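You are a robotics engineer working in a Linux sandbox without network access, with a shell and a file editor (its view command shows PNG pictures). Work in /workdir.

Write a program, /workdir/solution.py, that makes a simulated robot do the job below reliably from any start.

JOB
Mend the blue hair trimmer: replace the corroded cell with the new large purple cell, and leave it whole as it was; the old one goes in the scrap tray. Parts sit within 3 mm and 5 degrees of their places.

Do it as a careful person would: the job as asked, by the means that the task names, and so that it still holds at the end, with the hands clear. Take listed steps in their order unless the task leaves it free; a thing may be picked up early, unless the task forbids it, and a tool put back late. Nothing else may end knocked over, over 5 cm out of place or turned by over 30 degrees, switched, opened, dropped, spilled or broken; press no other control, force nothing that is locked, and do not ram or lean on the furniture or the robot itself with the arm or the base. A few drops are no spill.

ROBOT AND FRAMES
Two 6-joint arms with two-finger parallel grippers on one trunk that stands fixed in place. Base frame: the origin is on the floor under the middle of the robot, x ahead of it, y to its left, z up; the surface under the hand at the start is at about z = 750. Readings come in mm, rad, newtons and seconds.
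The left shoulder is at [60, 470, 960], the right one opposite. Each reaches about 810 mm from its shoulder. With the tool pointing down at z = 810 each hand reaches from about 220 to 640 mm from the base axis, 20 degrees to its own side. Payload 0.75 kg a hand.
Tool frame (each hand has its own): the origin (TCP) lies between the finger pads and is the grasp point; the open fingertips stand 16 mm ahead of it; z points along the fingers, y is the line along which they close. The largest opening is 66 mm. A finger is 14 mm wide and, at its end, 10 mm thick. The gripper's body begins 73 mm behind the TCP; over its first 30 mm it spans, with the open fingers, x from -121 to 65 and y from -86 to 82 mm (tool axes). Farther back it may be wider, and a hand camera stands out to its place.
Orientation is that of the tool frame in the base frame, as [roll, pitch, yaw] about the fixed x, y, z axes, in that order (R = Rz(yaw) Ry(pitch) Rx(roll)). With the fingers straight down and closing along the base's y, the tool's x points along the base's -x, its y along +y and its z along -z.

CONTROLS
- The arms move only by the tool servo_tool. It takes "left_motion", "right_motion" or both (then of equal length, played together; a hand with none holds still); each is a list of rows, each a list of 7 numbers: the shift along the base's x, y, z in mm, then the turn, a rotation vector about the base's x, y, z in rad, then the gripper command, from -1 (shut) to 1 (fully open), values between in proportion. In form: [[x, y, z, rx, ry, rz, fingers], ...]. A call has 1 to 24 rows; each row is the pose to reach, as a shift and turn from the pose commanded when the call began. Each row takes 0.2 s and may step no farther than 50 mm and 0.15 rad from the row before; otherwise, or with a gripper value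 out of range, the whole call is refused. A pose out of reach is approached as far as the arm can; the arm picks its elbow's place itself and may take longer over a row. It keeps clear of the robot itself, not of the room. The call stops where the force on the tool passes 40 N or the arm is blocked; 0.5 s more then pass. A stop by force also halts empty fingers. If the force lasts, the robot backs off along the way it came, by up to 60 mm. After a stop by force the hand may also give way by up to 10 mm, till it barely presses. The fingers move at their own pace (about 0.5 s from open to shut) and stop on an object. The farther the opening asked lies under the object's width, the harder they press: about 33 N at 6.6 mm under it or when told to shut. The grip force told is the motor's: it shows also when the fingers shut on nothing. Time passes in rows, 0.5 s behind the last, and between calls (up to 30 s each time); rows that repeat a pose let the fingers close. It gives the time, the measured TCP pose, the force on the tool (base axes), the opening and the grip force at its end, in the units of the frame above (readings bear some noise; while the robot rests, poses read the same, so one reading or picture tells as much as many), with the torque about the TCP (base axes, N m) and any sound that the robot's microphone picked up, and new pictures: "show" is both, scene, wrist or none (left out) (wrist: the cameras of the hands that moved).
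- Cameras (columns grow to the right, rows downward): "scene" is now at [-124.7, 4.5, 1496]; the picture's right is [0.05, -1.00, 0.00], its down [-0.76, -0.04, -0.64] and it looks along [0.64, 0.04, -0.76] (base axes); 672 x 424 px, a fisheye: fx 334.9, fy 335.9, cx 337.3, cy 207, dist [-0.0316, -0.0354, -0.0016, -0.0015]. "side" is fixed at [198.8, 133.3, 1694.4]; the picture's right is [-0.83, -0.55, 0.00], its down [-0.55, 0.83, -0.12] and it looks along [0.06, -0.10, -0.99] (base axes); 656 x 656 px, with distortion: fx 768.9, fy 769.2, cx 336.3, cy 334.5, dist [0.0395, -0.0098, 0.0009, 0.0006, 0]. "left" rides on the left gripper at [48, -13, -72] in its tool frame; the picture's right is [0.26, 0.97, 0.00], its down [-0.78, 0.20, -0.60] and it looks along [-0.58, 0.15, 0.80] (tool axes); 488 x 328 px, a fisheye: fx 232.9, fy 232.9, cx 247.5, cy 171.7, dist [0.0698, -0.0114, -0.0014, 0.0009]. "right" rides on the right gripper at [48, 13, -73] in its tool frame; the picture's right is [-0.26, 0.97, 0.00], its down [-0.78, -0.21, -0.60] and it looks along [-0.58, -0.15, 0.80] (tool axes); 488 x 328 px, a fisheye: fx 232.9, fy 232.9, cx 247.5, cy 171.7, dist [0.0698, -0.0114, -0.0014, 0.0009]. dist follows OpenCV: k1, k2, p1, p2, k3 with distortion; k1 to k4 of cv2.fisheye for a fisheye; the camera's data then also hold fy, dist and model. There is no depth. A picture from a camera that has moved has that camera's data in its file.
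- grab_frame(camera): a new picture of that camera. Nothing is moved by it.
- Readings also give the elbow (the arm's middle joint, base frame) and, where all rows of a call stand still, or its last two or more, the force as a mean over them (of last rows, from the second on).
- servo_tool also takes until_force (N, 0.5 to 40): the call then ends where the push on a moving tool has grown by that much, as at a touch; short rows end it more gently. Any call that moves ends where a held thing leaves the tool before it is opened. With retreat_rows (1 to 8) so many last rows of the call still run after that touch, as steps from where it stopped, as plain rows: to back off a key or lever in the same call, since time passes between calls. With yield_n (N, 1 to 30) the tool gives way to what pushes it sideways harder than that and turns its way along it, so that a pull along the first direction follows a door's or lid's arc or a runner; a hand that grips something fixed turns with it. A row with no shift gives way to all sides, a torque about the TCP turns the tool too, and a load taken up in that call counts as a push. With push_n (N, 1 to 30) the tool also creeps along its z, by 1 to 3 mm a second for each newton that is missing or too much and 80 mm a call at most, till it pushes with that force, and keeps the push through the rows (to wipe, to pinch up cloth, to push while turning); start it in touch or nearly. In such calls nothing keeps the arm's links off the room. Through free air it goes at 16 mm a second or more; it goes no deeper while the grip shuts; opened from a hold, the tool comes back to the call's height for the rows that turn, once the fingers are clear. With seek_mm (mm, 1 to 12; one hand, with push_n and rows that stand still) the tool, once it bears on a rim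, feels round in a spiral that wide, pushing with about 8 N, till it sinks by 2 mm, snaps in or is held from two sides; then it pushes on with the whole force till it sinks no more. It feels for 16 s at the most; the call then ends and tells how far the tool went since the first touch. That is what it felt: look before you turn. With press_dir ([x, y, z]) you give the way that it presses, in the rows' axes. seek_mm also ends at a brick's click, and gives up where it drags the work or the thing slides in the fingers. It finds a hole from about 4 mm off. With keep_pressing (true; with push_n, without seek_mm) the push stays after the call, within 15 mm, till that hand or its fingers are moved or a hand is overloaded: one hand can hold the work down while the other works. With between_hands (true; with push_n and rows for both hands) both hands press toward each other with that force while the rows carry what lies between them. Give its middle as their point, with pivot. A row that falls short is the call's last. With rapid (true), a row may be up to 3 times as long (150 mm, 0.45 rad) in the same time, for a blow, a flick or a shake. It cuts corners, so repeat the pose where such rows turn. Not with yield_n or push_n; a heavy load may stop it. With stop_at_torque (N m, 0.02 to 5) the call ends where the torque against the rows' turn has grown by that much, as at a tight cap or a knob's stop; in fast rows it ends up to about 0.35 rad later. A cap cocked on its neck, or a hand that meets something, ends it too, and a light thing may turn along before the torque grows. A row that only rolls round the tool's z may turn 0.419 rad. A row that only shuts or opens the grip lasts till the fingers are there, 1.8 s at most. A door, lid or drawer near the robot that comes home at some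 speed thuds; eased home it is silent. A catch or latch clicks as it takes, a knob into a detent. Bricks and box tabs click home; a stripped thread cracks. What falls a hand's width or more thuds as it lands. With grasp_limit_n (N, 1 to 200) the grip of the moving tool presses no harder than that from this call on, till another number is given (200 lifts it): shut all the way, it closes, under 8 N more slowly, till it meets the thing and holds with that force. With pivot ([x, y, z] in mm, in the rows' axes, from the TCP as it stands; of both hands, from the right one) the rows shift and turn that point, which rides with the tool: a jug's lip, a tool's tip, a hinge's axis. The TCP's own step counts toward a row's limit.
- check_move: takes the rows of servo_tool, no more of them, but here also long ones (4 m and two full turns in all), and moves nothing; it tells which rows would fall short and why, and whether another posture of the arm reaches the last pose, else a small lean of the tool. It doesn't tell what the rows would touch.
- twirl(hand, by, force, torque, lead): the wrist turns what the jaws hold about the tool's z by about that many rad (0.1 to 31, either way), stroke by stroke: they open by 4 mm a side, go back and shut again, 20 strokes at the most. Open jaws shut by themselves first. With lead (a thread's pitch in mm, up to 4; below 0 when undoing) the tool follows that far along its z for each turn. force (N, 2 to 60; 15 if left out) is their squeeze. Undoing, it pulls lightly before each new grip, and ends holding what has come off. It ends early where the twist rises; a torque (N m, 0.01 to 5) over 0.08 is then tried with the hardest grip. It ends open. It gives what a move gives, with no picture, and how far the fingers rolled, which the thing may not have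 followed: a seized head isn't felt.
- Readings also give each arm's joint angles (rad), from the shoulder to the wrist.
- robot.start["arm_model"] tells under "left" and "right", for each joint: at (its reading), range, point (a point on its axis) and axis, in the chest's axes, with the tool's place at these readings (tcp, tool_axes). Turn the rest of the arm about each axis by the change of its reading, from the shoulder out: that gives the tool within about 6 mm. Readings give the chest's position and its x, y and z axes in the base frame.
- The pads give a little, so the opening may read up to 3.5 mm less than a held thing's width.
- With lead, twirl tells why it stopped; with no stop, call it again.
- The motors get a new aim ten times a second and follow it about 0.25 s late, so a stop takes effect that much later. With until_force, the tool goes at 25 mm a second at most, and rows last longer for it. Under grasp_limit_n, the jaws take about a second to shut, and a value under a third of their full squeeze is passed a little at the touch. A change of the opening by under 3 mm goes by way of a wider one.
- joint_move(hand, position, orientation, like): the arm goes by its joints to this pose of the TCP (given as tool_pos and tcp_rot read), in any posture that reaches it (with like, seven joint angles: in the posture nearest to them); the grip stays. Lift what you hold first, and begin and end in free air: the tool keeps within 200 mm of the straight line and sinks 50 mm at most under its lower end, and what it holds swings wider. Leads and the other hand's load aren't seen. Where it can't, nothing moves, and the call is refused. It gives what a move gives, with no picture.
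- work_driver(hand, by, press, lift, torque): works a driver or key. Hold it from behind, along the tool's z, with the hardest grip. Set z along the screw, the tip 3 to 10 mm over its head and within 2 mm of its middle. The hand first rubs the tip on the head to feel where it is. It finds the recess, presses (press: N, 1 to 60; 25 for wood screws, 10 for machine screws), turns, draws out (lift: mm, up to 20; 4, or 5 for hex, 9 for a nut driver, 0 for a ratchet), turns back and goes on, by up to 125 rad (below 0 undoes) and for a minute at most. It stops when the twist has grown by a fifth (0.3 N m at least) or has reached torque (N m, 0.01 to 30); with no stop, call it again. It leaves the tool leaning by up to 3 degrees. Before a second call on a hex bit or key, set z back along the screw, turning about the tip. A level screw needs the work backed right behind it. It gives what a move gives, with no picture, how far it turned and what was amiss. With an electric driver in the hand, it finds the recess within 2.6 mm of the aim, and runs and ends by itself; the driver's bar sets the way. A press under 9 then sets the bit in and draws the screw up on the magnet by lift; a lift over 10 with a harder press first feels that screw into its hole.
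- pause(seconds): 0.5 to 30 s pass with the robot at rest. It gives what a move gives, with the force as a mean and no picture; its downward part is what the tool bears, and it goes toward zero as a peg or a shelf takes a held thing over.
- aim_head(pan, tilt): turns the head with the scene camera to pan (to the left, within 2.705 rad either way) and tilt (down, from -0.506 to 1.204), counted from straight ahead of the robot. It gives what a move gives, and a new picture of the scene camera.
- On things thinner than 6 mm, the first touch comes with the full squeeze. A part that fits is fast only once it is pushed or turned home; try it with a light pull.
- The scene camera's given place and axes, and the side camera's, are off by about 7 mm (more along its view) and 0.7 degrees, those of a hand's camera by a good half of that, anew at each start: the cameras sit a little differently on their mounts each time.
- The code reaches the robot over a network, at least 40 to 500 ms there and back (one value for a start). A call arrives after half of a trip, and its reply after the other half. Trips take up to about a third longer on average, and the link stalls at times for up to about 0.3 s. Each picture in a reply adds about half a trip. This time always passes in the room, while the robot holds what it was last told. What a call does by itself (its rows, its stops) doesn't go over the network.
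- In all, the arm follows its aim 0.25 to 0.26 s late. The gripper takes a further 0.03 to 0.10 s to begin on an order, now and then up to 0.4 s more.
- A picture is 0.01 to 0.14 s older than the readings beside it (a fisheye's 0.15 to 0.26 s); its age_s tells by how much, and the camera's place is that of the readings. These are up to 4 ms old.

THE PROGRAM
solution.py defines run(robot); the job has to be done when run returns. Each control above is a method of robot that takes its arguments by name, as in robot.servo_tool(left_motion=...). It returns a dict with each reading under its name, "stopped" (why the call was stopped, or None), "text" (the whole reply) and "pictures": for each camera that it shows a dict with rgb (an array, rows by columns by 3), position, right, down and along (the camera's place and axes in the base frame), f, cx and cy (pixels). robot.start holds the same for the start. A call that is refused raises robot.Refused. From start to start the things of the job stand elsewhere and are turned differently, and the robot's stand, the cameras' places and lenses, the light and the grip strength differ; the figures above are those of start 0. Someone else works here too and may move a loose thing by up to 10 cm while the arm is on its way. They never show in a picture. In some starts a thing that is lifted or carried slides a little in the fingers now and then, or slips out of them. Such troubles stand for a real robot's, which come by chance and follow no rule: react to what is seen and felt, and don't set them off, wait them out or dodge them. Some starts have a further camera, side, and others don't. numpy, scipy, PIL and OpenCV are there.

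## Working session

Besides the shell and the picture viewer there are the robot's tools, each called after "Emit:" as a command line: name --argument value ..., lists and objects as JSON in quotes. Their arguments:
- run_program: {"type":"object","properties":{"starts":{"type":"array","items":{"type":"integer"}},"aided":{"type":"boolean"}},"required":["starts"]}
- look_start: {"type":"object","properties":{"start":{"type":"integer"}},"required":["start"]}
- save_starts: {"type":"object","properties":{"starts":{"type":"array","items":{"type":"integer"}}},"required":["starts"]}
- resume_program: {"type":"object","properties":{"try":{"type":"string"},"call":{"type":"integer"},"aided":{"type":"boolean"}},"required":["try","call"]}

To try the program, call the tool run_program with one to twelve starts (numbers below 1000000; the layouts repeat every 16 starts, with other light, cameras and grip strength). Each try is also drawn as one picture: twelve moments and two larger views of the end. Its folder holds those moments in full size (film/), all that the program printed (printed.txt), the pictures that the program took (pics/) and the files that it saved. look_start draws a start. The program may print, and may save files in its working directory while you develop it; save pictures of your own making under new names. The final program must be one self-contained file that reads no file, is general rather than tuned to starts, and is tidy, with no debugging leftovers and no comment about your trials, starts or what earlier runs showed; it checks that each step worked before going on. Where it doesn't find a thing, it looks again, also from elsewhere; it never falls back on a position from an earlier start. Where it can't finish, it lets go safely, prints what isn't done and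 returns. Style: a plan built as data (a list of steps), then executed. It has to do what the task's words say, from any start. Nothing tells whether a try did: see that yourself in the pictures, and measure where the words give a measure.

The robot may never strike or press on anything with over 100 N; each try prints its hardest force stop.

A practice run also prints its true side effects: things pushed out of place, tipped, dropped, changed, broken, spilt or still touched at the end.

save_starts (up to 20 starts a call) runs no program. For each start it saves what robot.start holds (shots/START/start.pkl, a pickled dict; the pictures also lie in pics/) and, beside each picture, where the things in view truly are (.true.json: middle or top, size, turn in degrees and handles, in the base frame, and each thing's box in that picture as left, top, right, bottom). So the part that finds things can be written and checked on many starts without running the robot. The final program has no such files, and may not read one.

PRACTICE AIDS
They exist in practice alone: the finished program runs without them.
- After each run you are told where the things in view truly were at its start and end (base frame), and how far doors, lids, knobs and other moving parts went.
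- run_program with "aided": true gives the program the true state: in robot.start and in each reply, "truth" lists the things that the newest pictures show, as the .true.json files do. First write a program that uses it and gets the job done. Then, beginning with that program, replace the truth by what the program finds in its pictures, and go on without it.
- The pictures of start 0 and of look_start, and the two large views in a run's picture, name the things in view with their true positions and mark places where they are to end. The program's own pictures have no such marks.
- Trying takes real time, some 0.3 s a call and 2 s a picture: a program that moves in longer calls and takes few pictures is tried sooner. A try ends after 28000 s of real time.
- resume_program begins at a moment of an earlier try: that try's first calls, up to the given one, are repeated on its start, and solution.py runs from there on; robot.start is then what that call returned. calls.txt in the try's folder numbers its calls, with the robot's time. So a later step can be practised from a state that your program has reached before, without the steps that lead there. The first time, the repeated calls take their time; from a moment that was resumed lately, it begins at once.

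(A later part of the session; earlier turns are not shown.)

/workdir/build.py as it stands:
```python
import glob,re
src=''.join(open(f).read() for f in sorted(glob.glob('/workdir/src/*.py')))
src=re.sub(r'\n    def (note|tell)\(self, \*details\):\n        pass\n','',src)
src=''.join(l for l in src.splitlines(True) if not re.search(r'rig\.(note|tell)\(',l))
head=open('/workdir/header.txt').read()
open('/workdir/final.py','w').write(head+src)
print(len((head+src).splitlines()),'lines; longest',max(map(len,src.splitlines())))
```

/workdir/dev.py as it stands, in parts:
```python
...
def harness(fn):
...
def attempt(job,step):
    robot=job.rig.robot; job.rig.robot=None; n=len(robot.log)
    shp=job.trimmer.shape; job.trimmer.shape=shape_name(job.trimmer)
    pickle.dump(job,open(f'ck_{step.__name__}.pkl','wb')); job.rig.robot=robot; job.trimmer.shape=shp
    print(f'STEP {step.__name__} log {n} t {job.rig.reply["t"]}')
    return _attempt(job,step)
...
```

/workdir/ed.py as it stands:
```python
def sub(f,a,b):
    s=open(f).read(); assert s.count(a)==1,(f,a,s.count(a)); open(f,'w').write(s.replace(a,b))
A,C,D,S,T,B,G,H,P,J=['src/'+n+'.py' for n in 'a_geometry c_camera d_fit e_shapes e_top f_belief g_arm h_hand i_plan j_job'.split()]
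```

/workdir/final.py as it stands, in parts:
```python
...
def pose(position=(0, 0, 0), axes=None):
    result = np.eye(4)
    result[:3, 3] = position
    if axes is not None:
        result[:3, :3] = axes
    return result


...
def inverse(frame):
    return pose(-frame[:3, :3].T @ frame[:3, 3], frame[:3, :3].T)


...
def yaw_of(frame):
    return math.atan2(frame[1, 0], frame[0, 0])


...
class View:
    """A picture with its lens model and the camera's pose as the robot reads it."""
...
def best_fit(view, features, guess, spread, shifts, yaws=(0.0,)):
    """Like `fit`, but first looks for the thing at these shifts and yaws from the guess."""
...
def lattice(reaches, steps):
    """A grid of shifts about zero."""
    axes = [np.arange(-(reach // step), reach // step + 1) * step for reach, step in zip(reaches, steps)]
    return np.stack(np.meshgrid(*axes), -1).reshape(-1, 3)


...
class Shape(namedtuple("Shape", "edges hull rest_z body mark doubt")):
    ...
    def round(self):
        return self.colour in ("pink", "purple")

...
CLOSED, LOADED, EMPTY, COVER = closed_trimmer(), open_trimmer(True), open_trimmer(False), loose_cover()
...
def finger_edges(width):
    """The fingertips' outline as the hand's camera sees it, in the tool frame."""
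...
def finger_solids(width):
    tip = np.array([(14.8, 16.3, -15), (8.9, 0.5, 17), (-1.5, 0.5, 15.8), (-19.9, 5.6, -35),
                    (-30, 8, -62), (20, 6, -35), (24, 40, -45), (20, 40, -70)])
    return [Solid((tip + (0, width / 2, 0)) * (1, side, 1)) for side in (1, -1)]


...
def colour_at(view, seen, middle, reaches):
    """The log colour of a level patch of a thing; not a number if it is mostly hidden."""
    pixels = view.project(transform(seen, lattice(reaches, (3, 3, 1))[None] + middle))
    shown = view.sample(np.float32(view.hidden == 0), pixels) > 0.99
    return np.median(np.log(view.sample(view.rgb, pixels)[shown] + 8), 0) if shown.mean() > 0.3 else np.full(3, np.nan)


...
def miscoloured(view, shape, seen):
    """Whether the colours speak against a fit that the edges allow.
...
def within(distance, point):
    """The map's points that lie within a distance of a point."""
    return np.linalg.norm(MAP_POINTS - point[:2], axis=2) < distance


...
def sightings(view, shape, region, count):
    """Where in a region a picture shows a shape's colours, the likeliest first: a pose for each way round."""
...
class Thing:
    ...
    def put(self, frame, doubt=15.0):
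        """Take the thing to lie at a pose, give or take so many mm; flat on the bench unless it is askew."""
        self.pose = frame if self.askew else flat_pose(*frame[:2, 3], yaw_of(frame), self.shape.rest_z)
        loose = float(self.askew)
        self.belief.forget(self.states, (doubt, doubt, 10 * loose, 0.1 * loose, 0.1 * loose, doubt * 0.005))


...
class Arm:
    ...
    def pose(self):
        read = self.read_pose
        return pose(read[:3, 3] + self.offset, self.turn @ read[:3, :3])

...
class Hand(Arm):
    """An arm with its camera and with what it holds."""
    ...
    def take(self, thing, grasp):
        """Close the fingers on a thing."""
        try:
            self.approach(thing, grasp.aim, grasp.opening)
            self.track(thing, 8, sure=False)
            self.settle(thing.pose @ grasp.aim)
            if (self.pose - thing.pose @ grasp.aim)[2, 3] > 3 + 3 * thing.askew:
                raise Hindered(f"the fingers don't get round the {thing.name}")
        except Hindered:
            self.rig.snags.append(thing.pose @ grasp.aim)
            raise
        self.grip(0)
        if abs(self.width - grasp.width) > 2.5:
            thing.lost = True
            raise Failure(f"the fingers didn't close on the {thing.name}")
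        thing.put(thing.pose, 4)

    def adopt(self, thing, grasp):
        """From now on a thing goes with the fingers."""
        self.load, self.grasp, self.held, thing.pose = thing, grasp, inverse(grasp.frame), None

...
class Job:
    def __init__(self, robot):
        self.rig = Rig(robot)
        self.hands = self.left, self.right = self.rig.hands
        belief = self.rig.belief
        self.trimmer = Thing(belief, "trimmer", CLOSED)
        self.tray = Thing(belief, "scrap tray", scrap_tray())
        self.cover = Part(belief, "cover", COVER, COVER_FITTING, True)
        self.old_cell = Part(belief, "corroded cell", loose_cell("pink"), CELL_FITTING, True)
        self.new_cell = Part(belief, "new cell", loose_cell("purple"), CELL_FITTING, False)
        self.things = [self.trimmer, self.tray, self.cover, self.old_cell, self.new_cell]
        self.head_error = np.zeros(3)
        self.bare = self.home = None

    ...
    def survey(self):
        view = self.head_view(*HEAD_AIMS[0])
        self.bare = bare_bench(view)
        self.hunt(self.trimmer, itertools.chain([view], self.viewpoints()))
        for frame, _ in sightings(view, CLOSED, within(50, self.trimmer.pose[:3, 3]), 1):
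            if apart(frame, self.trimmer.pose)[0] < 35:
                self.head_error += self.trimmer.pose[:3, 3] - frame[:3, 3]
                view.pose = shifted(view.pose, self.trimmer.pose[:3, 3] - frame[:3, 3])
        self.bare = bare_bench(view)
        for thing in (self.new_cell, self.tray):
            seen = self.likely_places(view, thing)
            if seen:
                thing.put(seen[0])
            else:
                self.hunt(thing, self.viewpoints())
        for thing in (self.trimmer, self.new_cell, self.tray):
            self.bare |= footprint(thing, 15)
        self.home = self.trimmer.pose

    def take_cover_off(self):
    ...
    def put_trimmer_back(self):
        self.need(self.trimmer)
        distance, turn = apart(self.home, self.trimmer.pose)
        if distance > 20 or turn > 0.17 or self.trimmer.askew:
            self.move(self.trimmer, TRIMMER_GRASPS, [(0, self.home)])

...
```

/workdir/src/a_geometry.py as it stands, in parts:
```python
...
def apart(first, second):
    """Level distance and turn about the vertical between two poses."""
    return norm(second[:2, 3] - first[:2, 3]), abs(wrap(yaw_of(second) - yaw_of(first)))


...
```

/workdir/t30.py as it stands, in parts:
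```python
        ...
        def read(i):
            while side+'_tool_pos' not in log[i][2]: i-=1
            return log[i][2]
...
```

```bash
cd /workdir && cat > flipcheck.py <<'E'
import sys,json,glob
sys.path.insert(0,'/workdir')
exec(open('final.py').read())
np.set_printoptions(precision=2,suppress=True)
def load(p):
    d=json.load(open(p[:-4]+'.json')); d['rgb']=cv2.imread(p)[...,::-1].copy(); return View(d)
def hide(v,side):
    sg=1 if side=='left' else -1
    axes=np.array([[0.26*sg,0.97,0],[-0.78,0.2*sg,-0.6],[-0.58,0.15*sg,0.8]]).T
    mount=pose((48,-13*sg,-72),Rotation.from_matrix(axes).as_matrix())
    r=best_fit(v,finger_edges(66),inverse(mount),(4,4,4,0.003,0.003,0.003),lattice((12,9,12),(1.5,1.5,1.5)))
    for f in finger_solids(66): v.hide(f,v.pose@r.seen)
def match(view,shape,frame):
    tilt=0.07
    r=best_fit(view,shape.edges,inverse(view.pose)@frame,(20,20,8,tilt,tilt,0.1),lattice((20,20,12),(2,2,4)),np.radians([-7,-3.5,0,3.5,7]))
    return r
def cols(view,seen): return np.array([colour_at(view,seen,(x,0,26.5),(6,12,0))@(-1,0,1) for x in (-71,-50,55,76)])
if __name__=='__main__':
    d='runs/056_start135/pics/'
    s=load(d+'004_scene.png')
    for both in sightings(s,CLOSED,True,2): print('head',[(f[:3,3],round(np.degrees(yaw_of(f)))) for f in both])
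    first=sightings(s,CLOSED,True,2)[0]
    for n in ('007_left','011_left'):
        v=load(d+n+'.png'); hide(v,'left')
        for f in list(first)+list(itertools.chain(*sightings(v,CLOSED,True,1))):
            r=match(v,CLOSED,f); g=v.pose@r.seen
            print(n,f[:2,3],round(np.degrees(yaw_of(f))),'->',g[:3,3],round(np.degrees(yaw_of(g))),round(r.share,2),r.count,miscoloured(v,CLOSED,r.seen),cols(v,r.seen))
E
python flipcheck.py
```

```text
head [(array([345.25,  58.57, 750.  ]), 55), (array([364.75,  86.43, 750.  ]), -125)]
head [(array([ 624.52, -160.48,  750.  ]), -135), (array([ 600.48, -184.52,  750.  ]), 45)]
007_left [345.25  58.57] 55 -> [337.13  56.53 745.25] 52 0.61 96 False [-0.15  0.08  0.56  0.54]
007_left [364.75  86.43] -125 -> [357.35  82.55 748.56] -127 0.91 141 False [-0.09  0.55  0.28  0.14]
007_left [357.25  83.93] -125 -> [356.35  82.65 746.73] -126 0.98 152 False [-0.08  0.58  0.28  0.14]
007_left [337.75  56.07] 55 -> [337.12  56.54 745.25] 52 0.61 96 False [-0.15  0.08  0.56  0.54]
011_left [345.25  58.57] 55 -> [353.35  81.75 746.89] 54 0.91 112 True [0.38 0.39  nan  nan]
011_left [364.75  86.43] -125 -> [354.81  84.46 747.77] -126 1.0 114 False [ nan  nan 0.4  0.39]
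011_left [332.75  53.57] 55 -> [336.72  57.97 744.25] 55 0.59 81 False [-0.2   0.34  0.48   nan]
011_left [352.25  81.43] -125 -> [354.8   84.48 747.83] -126 1.0 114 False [ nan  nan 0.4  0.39]
```

```bash
cd /workdir && cat > solution.py <<'E'
import sys; sys.path.insert(0,'/workdir')
import dev
from dev import *
_match=Hand.match
def match(self,view,shape,frame,askew=False):
    r=_match(self,view,shape,frame,askew); g=view.pose@r.seen
    print('match',frame[:3,3],round(np.degrees(yaw_of(frame))),'->',g[:3,3],round(np.degrees(yaw_of(g))),round(r.share,2),r.count,
          [round(float(colour_at(view,r.seen,(x,0,26.5),(6,12,0))@(-1,0,1)),2) for x in (-71,-50,55,76)])
    return r
Hand.match=match
def go(px):
    job=Job(px); job.attempt(Job.survey); print('home',job.home[:3,3],np.degrees(yaw_of(job.home)))
run=dev.harness(go)
E
```

```text
(no output)
```

Emit:
run_program --starts '[135]' --aided true

```text
start 135: the program ran to its end; ended at 11 s after 6 calls; force stops 0; side effects: none; picture: runs/057_start135/film.png
truly, at the start (base frame, mm): large trimmer shell middle [357.0, 77.0, 764.0], turned -127.0 degrees; large purple cell middle [329.0, 200.0, 759.0], turned 11.0 degrees; blue trimmer cover middle [347.0, 63.0, 769.0], turned -127.0 degrees; scrap tray top [330.0, -135.0, 754.0], turned -90.0 degrees; new parts tray middle [325.0, 270.0, 756.0], turned -90.0 degrees; scrap tray middle [330.0, -135.0, 762.0], turned -90.0 degrees; cell charger plug middle [575.0, 377.0, 806.0], turned 0.0 degrees; cell charger cord middle [584.0, 285.0, 757.0]; charger button middle [608.0, 170.0, 775.0], slid to -0.0 (shut 0.0, open 1.0); battery cell middle [555.0, -30.0, 759.0], turned -180.0 degrees; battery cell middle [555.0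, 12.0, 759.0], turned -180.0 degrees; battery cell middle [555.0, 54.0, 759.0], turned -180.0 degrees; spare cell tray middle [555.0, 10.0, 754.0], turned 90.0 degrees; flux brush middle [518.0, -203.0, 754.0], turned -92.0 degrees; cell charger middle [620.0, 140.0, 768.0], turned -90.0 degrees; brass wool pot middle [584.0, -118.0, 766.0], turned 90.0 degrees
truly, at the end (base frame, mm): large trimmer shell middle [357.0, 77.0, 764.0], turned -127.0 degrees; large purple cell middle [329.0, 200.0, 759.0], turned 11.0 degrees; blue trimmer cover middle [347.0, 63.0, 769.0], turned -127.0 degrees; scrap tray top [330.0, -135.0, 754.0], turned -90.0 degrees; scrap tray middle [330.0, -135.0, 762.0], turned -90.0 degrees; battery cell middle [555.0, 54.0, 759.0], turned -180.0 degrees; battery cell middle [555.0, 12.0, 759.0], turned -180.0 degrees; new parts tray middle [325.0, 270.0, 756.0], turned -90.0 degrees; spare cell tray middle [555.0, 10.0, 754.0], turned 90.0 degrees; battery cell middle [555.0, -30.0, 759.0], turned -180.0 degrees; charger button middle [608.0, 170.0, 775.0], slid to -0.0 (shut 0.0, open 1.0); cell charger middle [620.0, 140.0, 768.0], turned -90.0 degrees; brass wool pot middle [584.0, -118.0, 766.0], turned 90.0 degrees; stubby screwdriver middle [518.0, -360.0, 766.0], turned 95.0 degrees; contact cleaner nozzle middle [584.0, -466.0, 964.0], slid to -0.0 (shut 0.0, open 3.0); flux brush middle [518.0, -203.0, 754.0], turned -92.0 degrees
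truly, parts that move: charger button slides from 0 (shut) to 1 (open) mm: -0 at the start, -0 to -0 on the way, -0 at the end; contact cleaner nozzle slides from 0 (shut) to 3 (open) mm: -0 at the start, -0 to -0 on the way, -0 at the end
END calls 6 t 11.0 real 22 cpu 11
```

```bash
cd /workdir && cp bak/final_0350.py solution.py; cat runs/057_start135/out.txt; cat src/f_belief.py
```

```text
STEP survey log 0 t 0.0
match [345.2  58.6 750. ] 55 -> [352.7  78.5 750.3] 53 0.0 0 [0.14, 0.29, 0.53, -0.09]
match [354.8  81.4 750. ] -125 -> [354.3  81.3 749.7] -126 0.99 152 [-0.08, 0.59, 0.28, 0.14]
match [335.2  53.6 750. ] 55 -> [334.8  54.8 746.7] 52 0.75 117 [-0.15, 0.09, 0.59, 0.53]
match [394.1 129.5 750. ] 50 -> [378.3 111.4 752. ] 53 0.0 0 [0.48, 0.49, -0.25, -0.29]
match [415.9 155.5 750. ] -130 -> [396.4 131.6 756. ] -129 0.0 0 [-0.26, -0.29, 0.56, 0.49]
[6] see l closed 0.99/152 at [354.3  81.3 749.7] -126.4 d=[23.9  5.6 -0.3] [  1.5  -2.9 178.5] err=[0. 0. 0.] [0. 0. 0.]
home [356.4  81.4 750. ] -126.41037156367695
END calls 6 t 11.0 real 22 cpu 11


# ---------------------------------------------------------------- where things are

class Thing:
    """A thing of the job. Its pose is None while it is held or sits in the trimmer."""

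    def __init__(self, belief, name, shape):
        self.belief, self.name, self.shape = belief, name, shape
        self.states = belief.extend(self, [1] * 6)
        self.pose = None
        self.askew = self.lost = False

    def correct(self, change):
        if self.pose is not None:
            self.pose = moved(self.pose, change)

    def put(self, frame, doubt=15.0):
        """Take the thing to lie at a pose, give or take so many mm; flat on the bench unless it is askew."""
        self.pose = frame if self.askew else flat_pose(*frame[:2, 3], yaw_of(frame), self.shape.rest_z)
        loose = float(self.askew)
        self.belief.forget(self.states, (doubt, doubt, 10 * loose, 0.1 * loose, 0.1 * loose, doubt * 0.005))


class Belief:
    """Kalman filter over the errors of the arms' readings and the poses of the things."""

    def __init__(self):
        self.covariance = np.zeros((0, 0))
        self.owners = []

    def extend(self, owner, spread):
        self.owners.append(owner)
        first = len(self.covariance)
        self.covariance = linalg.block_diag(self.covariance, np.diag(np.square(spread)))
        return np.arange(first, first + len(spread))

    def forget(self, states, spread):
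        self.covariance[states, :] = self.covariance[:, states] = 0
        self.loosen(states, spread)

    def loosen(self, states, spread):
        self.covariance[states, states] += np.square(spread)

    def tilt_doubt(self, owner):
        return math.sqrt(self.covariance[owner.states[3:5], owner.states[3:5]].max())

    def drift(self, arm):
        """The errors change with the arm's posture."""
        change = difference(arm.last_look, arm.read_pose)
        way, angle = norm(change[:3]), min(norm(change[3:]), 1.5)
        self.loosen(arm.states, [0.6 + 0.008 * way + 5 * angle] * 3 + [0.002 + 4e-5 * way + 0.025 * angle] * 3)
        arm.last_look = arm.read_pose

    def update(self, arm, thing, found, information, share):
        """Take in a pose at which an arm's camera has found a thing, making a share of the correction."""
        axes = linalg.block_diag(found[:3, :3], found[:3, :3])
        noise = np.linalg.inv(information / 2 + np.diag([1e-4] * 3 + [1.0] * 3))
        noise += np.diag(np.square(thing.shape.doubt))
        noise = axes @ noise @ axes.T
        slopes = np.zeros((6, len(self.covariance)))
        slopes[:, arm.states] = -np.eye(6)
        slopes[:3, arm.states[3:]] = np.cross(np.eye(3), found[:3, 3] - arm.pose[:3, 3])
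        slopes[:, thing.states] = np.eye(6)
        miss = difference(thing.pose, found)
        for states, spread in ((thing.states, (10, 10, 0, 0, 0, 0.1)), (arm.states, [5] * 3 + [0.03] * 3),
                               (None, None)):
            weight = np.linalg.inv(slopes @ self.covariance @ slopes.T + noise)
            if states is None or miss @ weight @ miss < 14:
                break
            self.loosen(states, spread)
        gain = self.covariance @ slopes.T @ weight
        self.covariance -= gain @ slopes @ self.covariance
        self.covariance = (self.covariance + self.covariance.T) / 2
        change = share * gain @ miss
        for owner in self.owners:
            owner.correct(change[owner.states])
```

```bash
cd /workdir && python - <<'E'
from ed import *
sub(B,'''    """A thing of the job. Its pose is None while it is held or sits in the trimmer."""
''','''    """A thing of the job.

    Its pose is None while it is held or sits in the trimmer; its home is where it lay when it was first gripped.
    """
''')
sub(B,"        self.pose = None\n        self.askew = self.lost = False","        self.pose = self.home = None\n        self.askew = self.lost = False")
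sub(H,'''        thing.put(thing.pose, 4)

''','''        thing.put(thing.pose, 4)
        if thing.home is None:
            thing.home = thing.pose

''')
sub(J,"        self.bare = self.home = None","        self.bare = None")
sub(J,'''        for frame, _ in sightings(view, CLOSED, within(50, self.trimmer.pose[:3, 3]), 1):
''','''        for both_ways in sightings(view, CLOSED, within(50, self.trimmer.pose[:3, 3]), 1):
            frame = min(both_ways, key=lambda way: apart(way, self.trimmer.pose)[1])
''')
sub(J,"        self.home = self.trimmer.pose\n","")
sub(J,"apart(self.home, self.trimmer.pose)","apart(self.trimmer.home, self.trimmer.pose)")
sub(J,"[(0, self.home)]","[(0, self.trimmer.home)]")
E
grep -n "home" src/*.py | grep -v -E "push_home|press_home"; grep -n -A8 "^def apart" src/a_geometry.py; cat src/i_plan.py src/g_arm.py
```

```text
src/f_belief.py:8:    Its pose is None while it is held or sits in the trimmer; its home is where it lay when it was first gripped.
src/f_belief.py:14:        self.pose = self.home = None
src/h_hand.py:187:        if thing.home is None:
src/h_hand.py:188:            thing.home = thing.pose
src/i_plan.py:55:# home, clear of the switch.
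src/j_job.py:439:        distance, turn = apart(self.trimmer.home, self.trimmer.pose)
src/j_job.py:441:            self.move(self.trimmer, TRIMMER_GRASPS, [(0, self.trimmer.home)])
112:def apart(first, second):
113-    """Level distance and turn about the vertical between two poses."""
114-    return norm(second[:2, 3] - first[:2, 3]), abs(wrap(yaw_of(second) - yaw_of(first)))
115-
116-
117-def steps_between(start, end, longest, widest):
118-    """Evenly spaced poses that lead on from one pose to another, at most so many mm and rad apart."""
119-    change = difference(start, end)
120-    count = math.ceil(max(norm(change[:3]) / longest, norm(change[3:]) / widest, 1))


# ---------------------------------------------------------------- choosing hands, grasps and places

# The left hand holds the trimmer down while the right one pulls.
NOSE_HOLD = Grasp(tool_pose((-78, 0, 22), math.pi, 0.5), FULL_OPENING, 41.5)
COVER_PULL = Grasp(tool_pose((-14, 0, 32.5), 0, 0.5), FULL_OPENING, 45)
SIDE_HOLD = Grasp(tool_pose((-22, 0, 18.5), math.pi, 0.58), FULL_OPENING, 45)
CELL_PULL = Grasp(fingertips_at((43, 0, 7), 0, 0.25), 19, 16.4)

LEANS = [(heading, lean, 4 * abs(lean - 0.25)) for heading in (0, math.pi) for lean in (0, 0.25, 0.45)]
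ROLLS = (0, -0.2, 0.2)


def grasps_across(places, z, rise, best):
    """Grasps across the width of the cover or the trimmer, at places along it; `rise` mm higher per rad of lean."""
    return [Grasp(fingertips_at((x, 0, z + rise * lean), heading, lean), opening, 2 * BODY_HALF_WIDTH(x),
                  cost + abs(x - best) / 15 + 15 * abs(roll) + (FULL_OPENING - opening) / 5, roll)
            for x in places for heading, lean, cost in LEANS for roll in ROLLS for opening in (FULL_OPENING, 55)]


def overturning_grasp(end, lean):
    """A grasp near one end of a cover that lies on its back.

    The hand swings it on past hanging straight down, leans its far end on the bench, and lowers it about that
    end, so that it turns between the fingers.
    """
    x, foot = (68, (-59, 0, RIM_Z)) if end > 0 else (-42, (92, 0, RIM_Z))
    frame, axis = fingertips_at((x, 0, 16), 0 if end > 0 else math.pi, lean), np.array([0, -end, 0])

    def tool(pitch, slip, height):
        cover = turned(UPTURN, axis * pitch, foot)
        return raised(turned(cover @ frame, axis * slip, transform(cover, (x, 0, 21.5))), height)

    route = [tool(1.15, slip, 30) for slip in np.linspace(math.pi - 1.15, 0, 21)]
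    route += [tool(1.15, 0, height) for height in (20, 10, 0)]
    route += [tool(pitch, np.interp(pitch, (0, 0.8, 1.15), (2.2, 0.35, 0)), np.interp(pitch, (0, 0.8), (4, -8)))
              for pitch in np.linspace(1.15, 0, 25)]
    return Grasp(frame, FULL_OPENING, 2 * BODY_HALF_WIDTH(x), route=route)


TRIMMER_GRASPS = grasps_across((-20, 5, 30), 4.5, 0, 5)
# The fingers' lower corners have to stay above the cover's rim, or they would pinch the shell as well.
COVER_GRASPS = grasps_across((-44, -12, 12, 36, 66), 16.5, 4, 12)
OVERTURNING_GRASPS = [overturning_grasp(end, lean) for end in (1, -1) for lean in (0.4, 0.55)]
# Fingers that lean toward the plus end grip farther from it, to clear the ribs of the cell's cradle.
CELL_GRASPS = [Grasp(fingertips_at((-8 + 13 * lean * bool(heading), 0, -4), heading, lean), opening, 16.4,
                     cost + 15 * abs(roll) + (32 - opening) / 3, roll)
               for roll in ROLLS for heading, lean, cost in LEANS for opening in (32, 25)]

# How a part goes into the trimmer. seat: its pose there; fitted, bare: the trimmer's shape with and without it;
# hold, hold_force: how the trimmer is held down while the part is pulled off by the grasp pull; grasps: for
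# picking it up loose; lookout: where to hold it to see past it; shifts: sideways, to try if it doesn't snap;
# clearance: how far the fingers can open at the seat; press_point: where on it the fingertips may press it
# home, clear of the switch.
Fitting = namedtuple("Fitting", "seat fitted bare hold hold_force pull grasps lookout shifts clearance press_point")
COVER_FITTING = Fitting(pose(), CLOSED, LOADED, NOSE_HOLD, 8, COVER_PULL, COVER_GRASPS, (0, 66, 32), (2.5, -2.5, 0),
                        12, (30, 0, 27))
CELL_FITTING = Fitting(CELL_SEAT, LOADED, EMPTY, SIDE_HOLD, 15, CELL_PULL, CELL_GRASPS, (0, 26, 26), (),
                       2.2, (0, 0, 9))
PUSH_FORCE = 12
DRAG_FORCE = 9
GRIPPER_BODY = [(-118, 0, -80), (62, 0, -73), (0, 86, -73), (0, -86, -73), (50, 0, -170)]

Transfer = namedtuple("Transfer", "cost hand grasp goal")


def strain(hand, tool, least_margin=0.03):
    """The cost of working at a tool pose close to the arm's limits."""
    margin = hand.margin(tool) if transform(tool, GRIPPER_BODY)[:, 2].min() > BENCH_Z + 10 else -1
    if margin > least_margin:
        margin = min(margin, hand.margin(raised(tool, CARRY_HEIGHT)), hand.margin(backed(tool, HOVER)))
    return (max(0.25 - margin, 0) / 0.08) ** 2 if margin > least_margin else math.inf


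def finger_ends(tool, opening):
    return transform(tool, [(3, side * (opening / 2 + 6), 16) for side in (1, -1)])


def blocks(tool, opening, room):
    """How much speaks against a tool pose: a finger on another thing of the job, and each snag near it."""
    ends, changes = finger_ends(tool, opening), [difference(tool, snag) for snag in room.snags]
    return (int(((at_points(room.clear, ends) < 7) & (ends[:, 2] < BENCH_Z + 14)).any())
            + sum(norm(change[:3]) < (35 if norm(change[3:]) < 0.15 else 10) for change in changes))


def overhang(tool, room):
    """The cost of having the gripper's body low over anything but free bench."""
    body = transform(tool, GRIPPER_BODY)
    lowness = np.clip((BENCH_Z + 85 - body[:, 2]) / 50, 0, 1)
    return lowness @ np.square(np.clip(16 - at_points(room.free, body), 0, 45) / 15)


def crowding(tool, opening, room):
    """The cost of having the fingers or the gripper's body close to the bench or to other things."""
    ends = finger_ends(tool, opening)
    heights = ends[:, 2] - BENCH_Z
    lacking = np.clip(16 - at_points(room.free, ends), 0, 30) * (heights < 22)
    sunk = np.maximum(5 * abs(tool[2, 1]) - heights, 0)
    return (np.square(lacking / 8).sum() + np.square(sunk).sum() + overhang(tool, room)
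            + 30 * blocks(tool, opening, room))


def cheapest_transfer(starts, goals, room, extra=lambda goal: 0.0):
    """The cheapest way to take a thing from one of (cost, hand, grasp, tool pose) to one of (cost, pose).

    `extra` is a further cost of a goal that takes longer to work out.
    """
    best = Transfer(math.inf, None, None, None)
    starts = sorted(starts, key=lambda start: start[0])
    for goal_cost, goal in sorted(goals, key=lambda goal: goal[0]):
        if goal_cost + starts[0][0] >= best.cost:
            break
        goal_cost += extra(goal)
        for start_cost, hand, grasp, tool in starts:
            if goal_cost + start_cost >= best.cost:
                break
            cost = goal_cost + start_cost
            arrival, *working = grasp.route[::6] or [raised(grasp.frame, CARRY_HEIGHT), grasp.frame]
            for frame in working:
                if cost < best.cost:
                    cost += strain(hand, goal @ frame) / len(working) + overhang(goal @ frame, room)
            if cost < best.cost and hand.level_path(raised(tool, CARRY_HEIGHT), goal @ arrival):
                best = Transfer(cost, hand, grasp, goal)
    return best


def ways_to_take(hands, frame, grasps, room):
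    """(cost, hand, grasp, tool pose) for a thing that lies at a pose."""
    for grasp in grasps:
        tool = frame @ grasp.aim
        for hand in hands:
            yield grasp.cost + strain(hand, tool) + crowding(tool, grasp.opening, room), hand, grasp, tool


def way_held(hand):
    """The like for what a hand holds already."""
    return [(0.0, hand, hand.grasp._replace(frame=inverse(hand.held)), raised(hand.pose, -CARRY_HEIGHT))]


# ---------------------------------------------------------------- arms

# Joint friction and sag: how far the command leads a joint (rad) when it moves one way or the other.
LEAD_RISING = np.array([0.001, -0.005, 0.001, 0.005, 0.002, 0.001])
LEAD_FALLING = np.array([-0.001, -0.035, -0.014, -0.003, -0.005, -0.001])
JOINT_STIFFNESS = np.array([34.0, 205.0, 175.0, 8.0, 29.0, 8.0])
FULL_OPENING = 66.0
MAX_ROWS = 24
BEARING_FORCE = 14.0  # an upward force beyond what the joints' friction shows


class Arm:
    """One arm. Poses are true ones: the readings, corrected by what its camera has seen."""

    def __init__(self, rig, side):
        self.rig, self.side = rig, side
        self.kinematics = Kinematics(rig.reply, side)
        self.command = self.read_pose
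        self.opening = FULL_OPENING
        self.offset, self.turn = np.zeros(3), np.eye(3)
        self.states = rig.belief.extend(self, [5] * 3 + [0.04] * 3)
        self.last_look = self.read_pose

    def reading(self, name):
        return self.rig.reply[f"{self.side}_{name}"]

    @property
    def read_pose(self):
        return pose(self.reading("tool_pos"), Rotation.from_euler("xyz", self.reading("tcp_rot")).as_matrix())

    @property
    def pose(self):
        read = self.read_pose
        return pose(read[:3, 3] + self.offset, self.turn @ read[:3, :3])

    @property
    def width(self):
        return self.reading("width")

    def correct(self, change):
        self.offset, self.turn = self.offset + change[:3], rotation(change[3:]) @ self.turn

    def as_read(self, frame):
        return pose(frame[:3, 3] - self.offset, self.turn.T @ frame[:3, :3])

    def margin(self, frame):
        return self.kinematics.margin(self.as_read(frame))

    def send(self, commands):
        """Play commanded poses, in steps that a row can take."""
        fingers = float(np.clip(2 * self.opening / FULL_OPENING - 1, -1, 1))
        frames = [frame for start, end in zip([self.command] + commands, commands)
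                  for frame in steps_between(start, end, 45, 0.14)]
        for first in range(0, len(frames), MAX_ROWS):
            part = frames[first:first + MAX_ROWS]
            rows = [[*map(float, difference(self.command, frame)), fingers] for frame in part]
            reply = self.rig.call("servo_tool", **{self.side + "_motion": rows})
            self.command = part[-1]
            if reply["stopped"] or "out of reach" in reply["text"]:
                for arm in self.rig.hands if reply["stopped"] else [self]:
                    arm.command = arm.read_pose
                reason = reply["stopped"] or f"the {self.side} arm fell short"
                raise (Failure if "held thing" in reason else Hindered)(reason)

    def lead(self):
        """How far the command is ahead of each joint now."""
        return self.kinematics.joints(self.command) - self.kinematics.joints(self.read_pose)

    def follow(self, path):
        """Pass through poses, commanding each joint ahead by what its friction takes."""
        before, lead = self.kinematics.joints(self.read_pose), self.lead()
        commands = []
        for frame in path:
            q = self.kinematics.joints(self.as_read(frame))
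            rising, falling = q - before > 0.002, q - before < -0.002
            lead = np.where(rising, LEAD_RISING, np.where(falling, LEAD_FALLING, lead))
            before = np.where(rising | falling, q, before)
            commands.append(self.kinematics.forward(q + lead))
        self.send(commands + commands[-1:])

    def line(self, target, step=20.0):
        self.follow(steps_between(self.pose, target, step, 0.07))

    def swing(self, target):
        """Long move by the joints, in an arch over the straight line."""
        start = self.pose
        first, last = (self.kinematics.joints(self.as_read(frame)) for frame in (start, target))
        arch = min(0.3 * norm(target[:3, 3] - start[:3, 3]), 50)
        path = [start]
        for share in np.linspace(0, 1, 201):
            read = self.kinematics.forward(first + (last - first) * share)
            frame = pose(read[:3, 3] + self.offset, self.turn @ read[:3, :3])
            height = start[2, 3] + (target[2, 3] - start[2, 3]) * share + 4 * arch * share * (1 - share)
            lifted = raised(frame, max(height - frame[2, 3], 0))
            frame = lifted if self.margin(lifted) > 0 else frame
            change = difference(path[-1], frame)
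            if norm(change[:3]) > 24 or norm(change[3:]) > 0.1 or share == 1:
                path.append(frame)
        self.follow(path[1:])

    def level_path(self, start, end):
        """A path that keeps a held thing level, or None if the arm can't follow any."""
        return next((path for path in level_paths(start, end) if min(map(self.margin, path)) > 0), None)

    def settle(self, target):
        """Creep onto a pose that is already near: a joint that has stuck short is led a little more."""
        for tolerance in (0.7, 0.8, 1.0, 1.3, 1.6, 2.0, 2.4):
            miss = difference(self.pose, target)
            if norm(miss[:3]) < tolerance and norm(miss[3:]) < 0.012 * tolerance:
                return
            if miss[2] < -1 and self.reading("force")[2] > BEARING_FORCE:
                return self.relax()
            q, lead = self.kinematics.joints(self.as_read(target)), self.lead()
            way = q - self.kinematics.joints(self.read_pose)
            lead = np.where(way > 0.001, np.maximum(lead, LEAD_RISING - 0.002),
                            np.where(way < -0.001, np.minimum(lead, LEAD_FALLING + 0.002), lead))
            self.send([self.kinematics.forward(q + lead)] * 2)

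    def wind_to(self, q):
        start = self.kinematics.joints(self.command)
        self.send([self.kinematics.forward(start + (q - start) * share) for share in (0.33, 0.67, 1, 1)])

    def press(self, force):
        """Press down harder by so many newtons, by winding up each joint by its share."""
        torques = self.kinematics.torques(self.kinematics.joints(self.read_pose), -UP * force)
        self.wind_to(self.kinematics.joints(self.command) + torques / JOINT_STIFFNESS)

    def relax(self):
        """Stay in place and stop pressing."""
        self.wind_to(self.kinematics.joints(self.read_pose) + (LEAD_RISING + LEAD_FALLING) / 2)

    def grip(self, opening):
        if opening != self.opening:
            self.opening = opening
            self.send([self.command] * 3)

    def jump(self, target):
        """Move by joint_move, which also makes the commanded pose known."""
        read = self.as_read(target)
        self.rig.call("joint_move", hand=self.side, position=read[:3, 3].tolist(),
                      orientation=Rotation.from_matrix(read[:3, :3]).as_euler("xyz").tolist())
        self.command = read
```

```bash
cd /workdir && python build.py && cp final.py solution.py && cp final.py bak/final_0420.py && diff bak/final_0350.py final.py
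```

```text
1941 lines; longest 119
763c763,766
<     """A thing of the job. Its pose is None while it is held or sits in the trimmer."""
---
>     """A thing of the job.
> 
>     Its pose is None while it is held or sits in the trimmer; its home is where it lay when it was first gripped.
>     """
768c771
<         self.pose = None
---
>         self.pose = self.home = None
1160a1164,1165
>         if thing.home is None:
>             thing.home = thing.pose
1475c1480
<         self.bare = self.home = None
---
>         self.bare = None
1833c1838,1839
<         for frame, _ in sightings(view, CLOSED, within(50, self.trimmer.pose[:3, 3]), 1):
---
>         for both_ways in sightings(view, CLOSED, within(50, self.trimmer.pose[:3, 3]), 1):
>             frame = min(both_ways, key=lambda way: apart(way, self.trimmer.pose)[1])
1846d1851
<         self.home = self.trimmer.pose
1879c1884
<         distance, turn = apart(self.home, self.trimmer.pose)
---
>         distance, turn = apart(self.trimmer.home, self.trimmer.pose)
1881c1886
<             self.move(self.trimmer, TRIMMER_GRASPS, [(0, self.home)])
---
>             self.move(self.trimmer, TRIMMER_GRASPS, [(0, self.trimmer.home)])
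```

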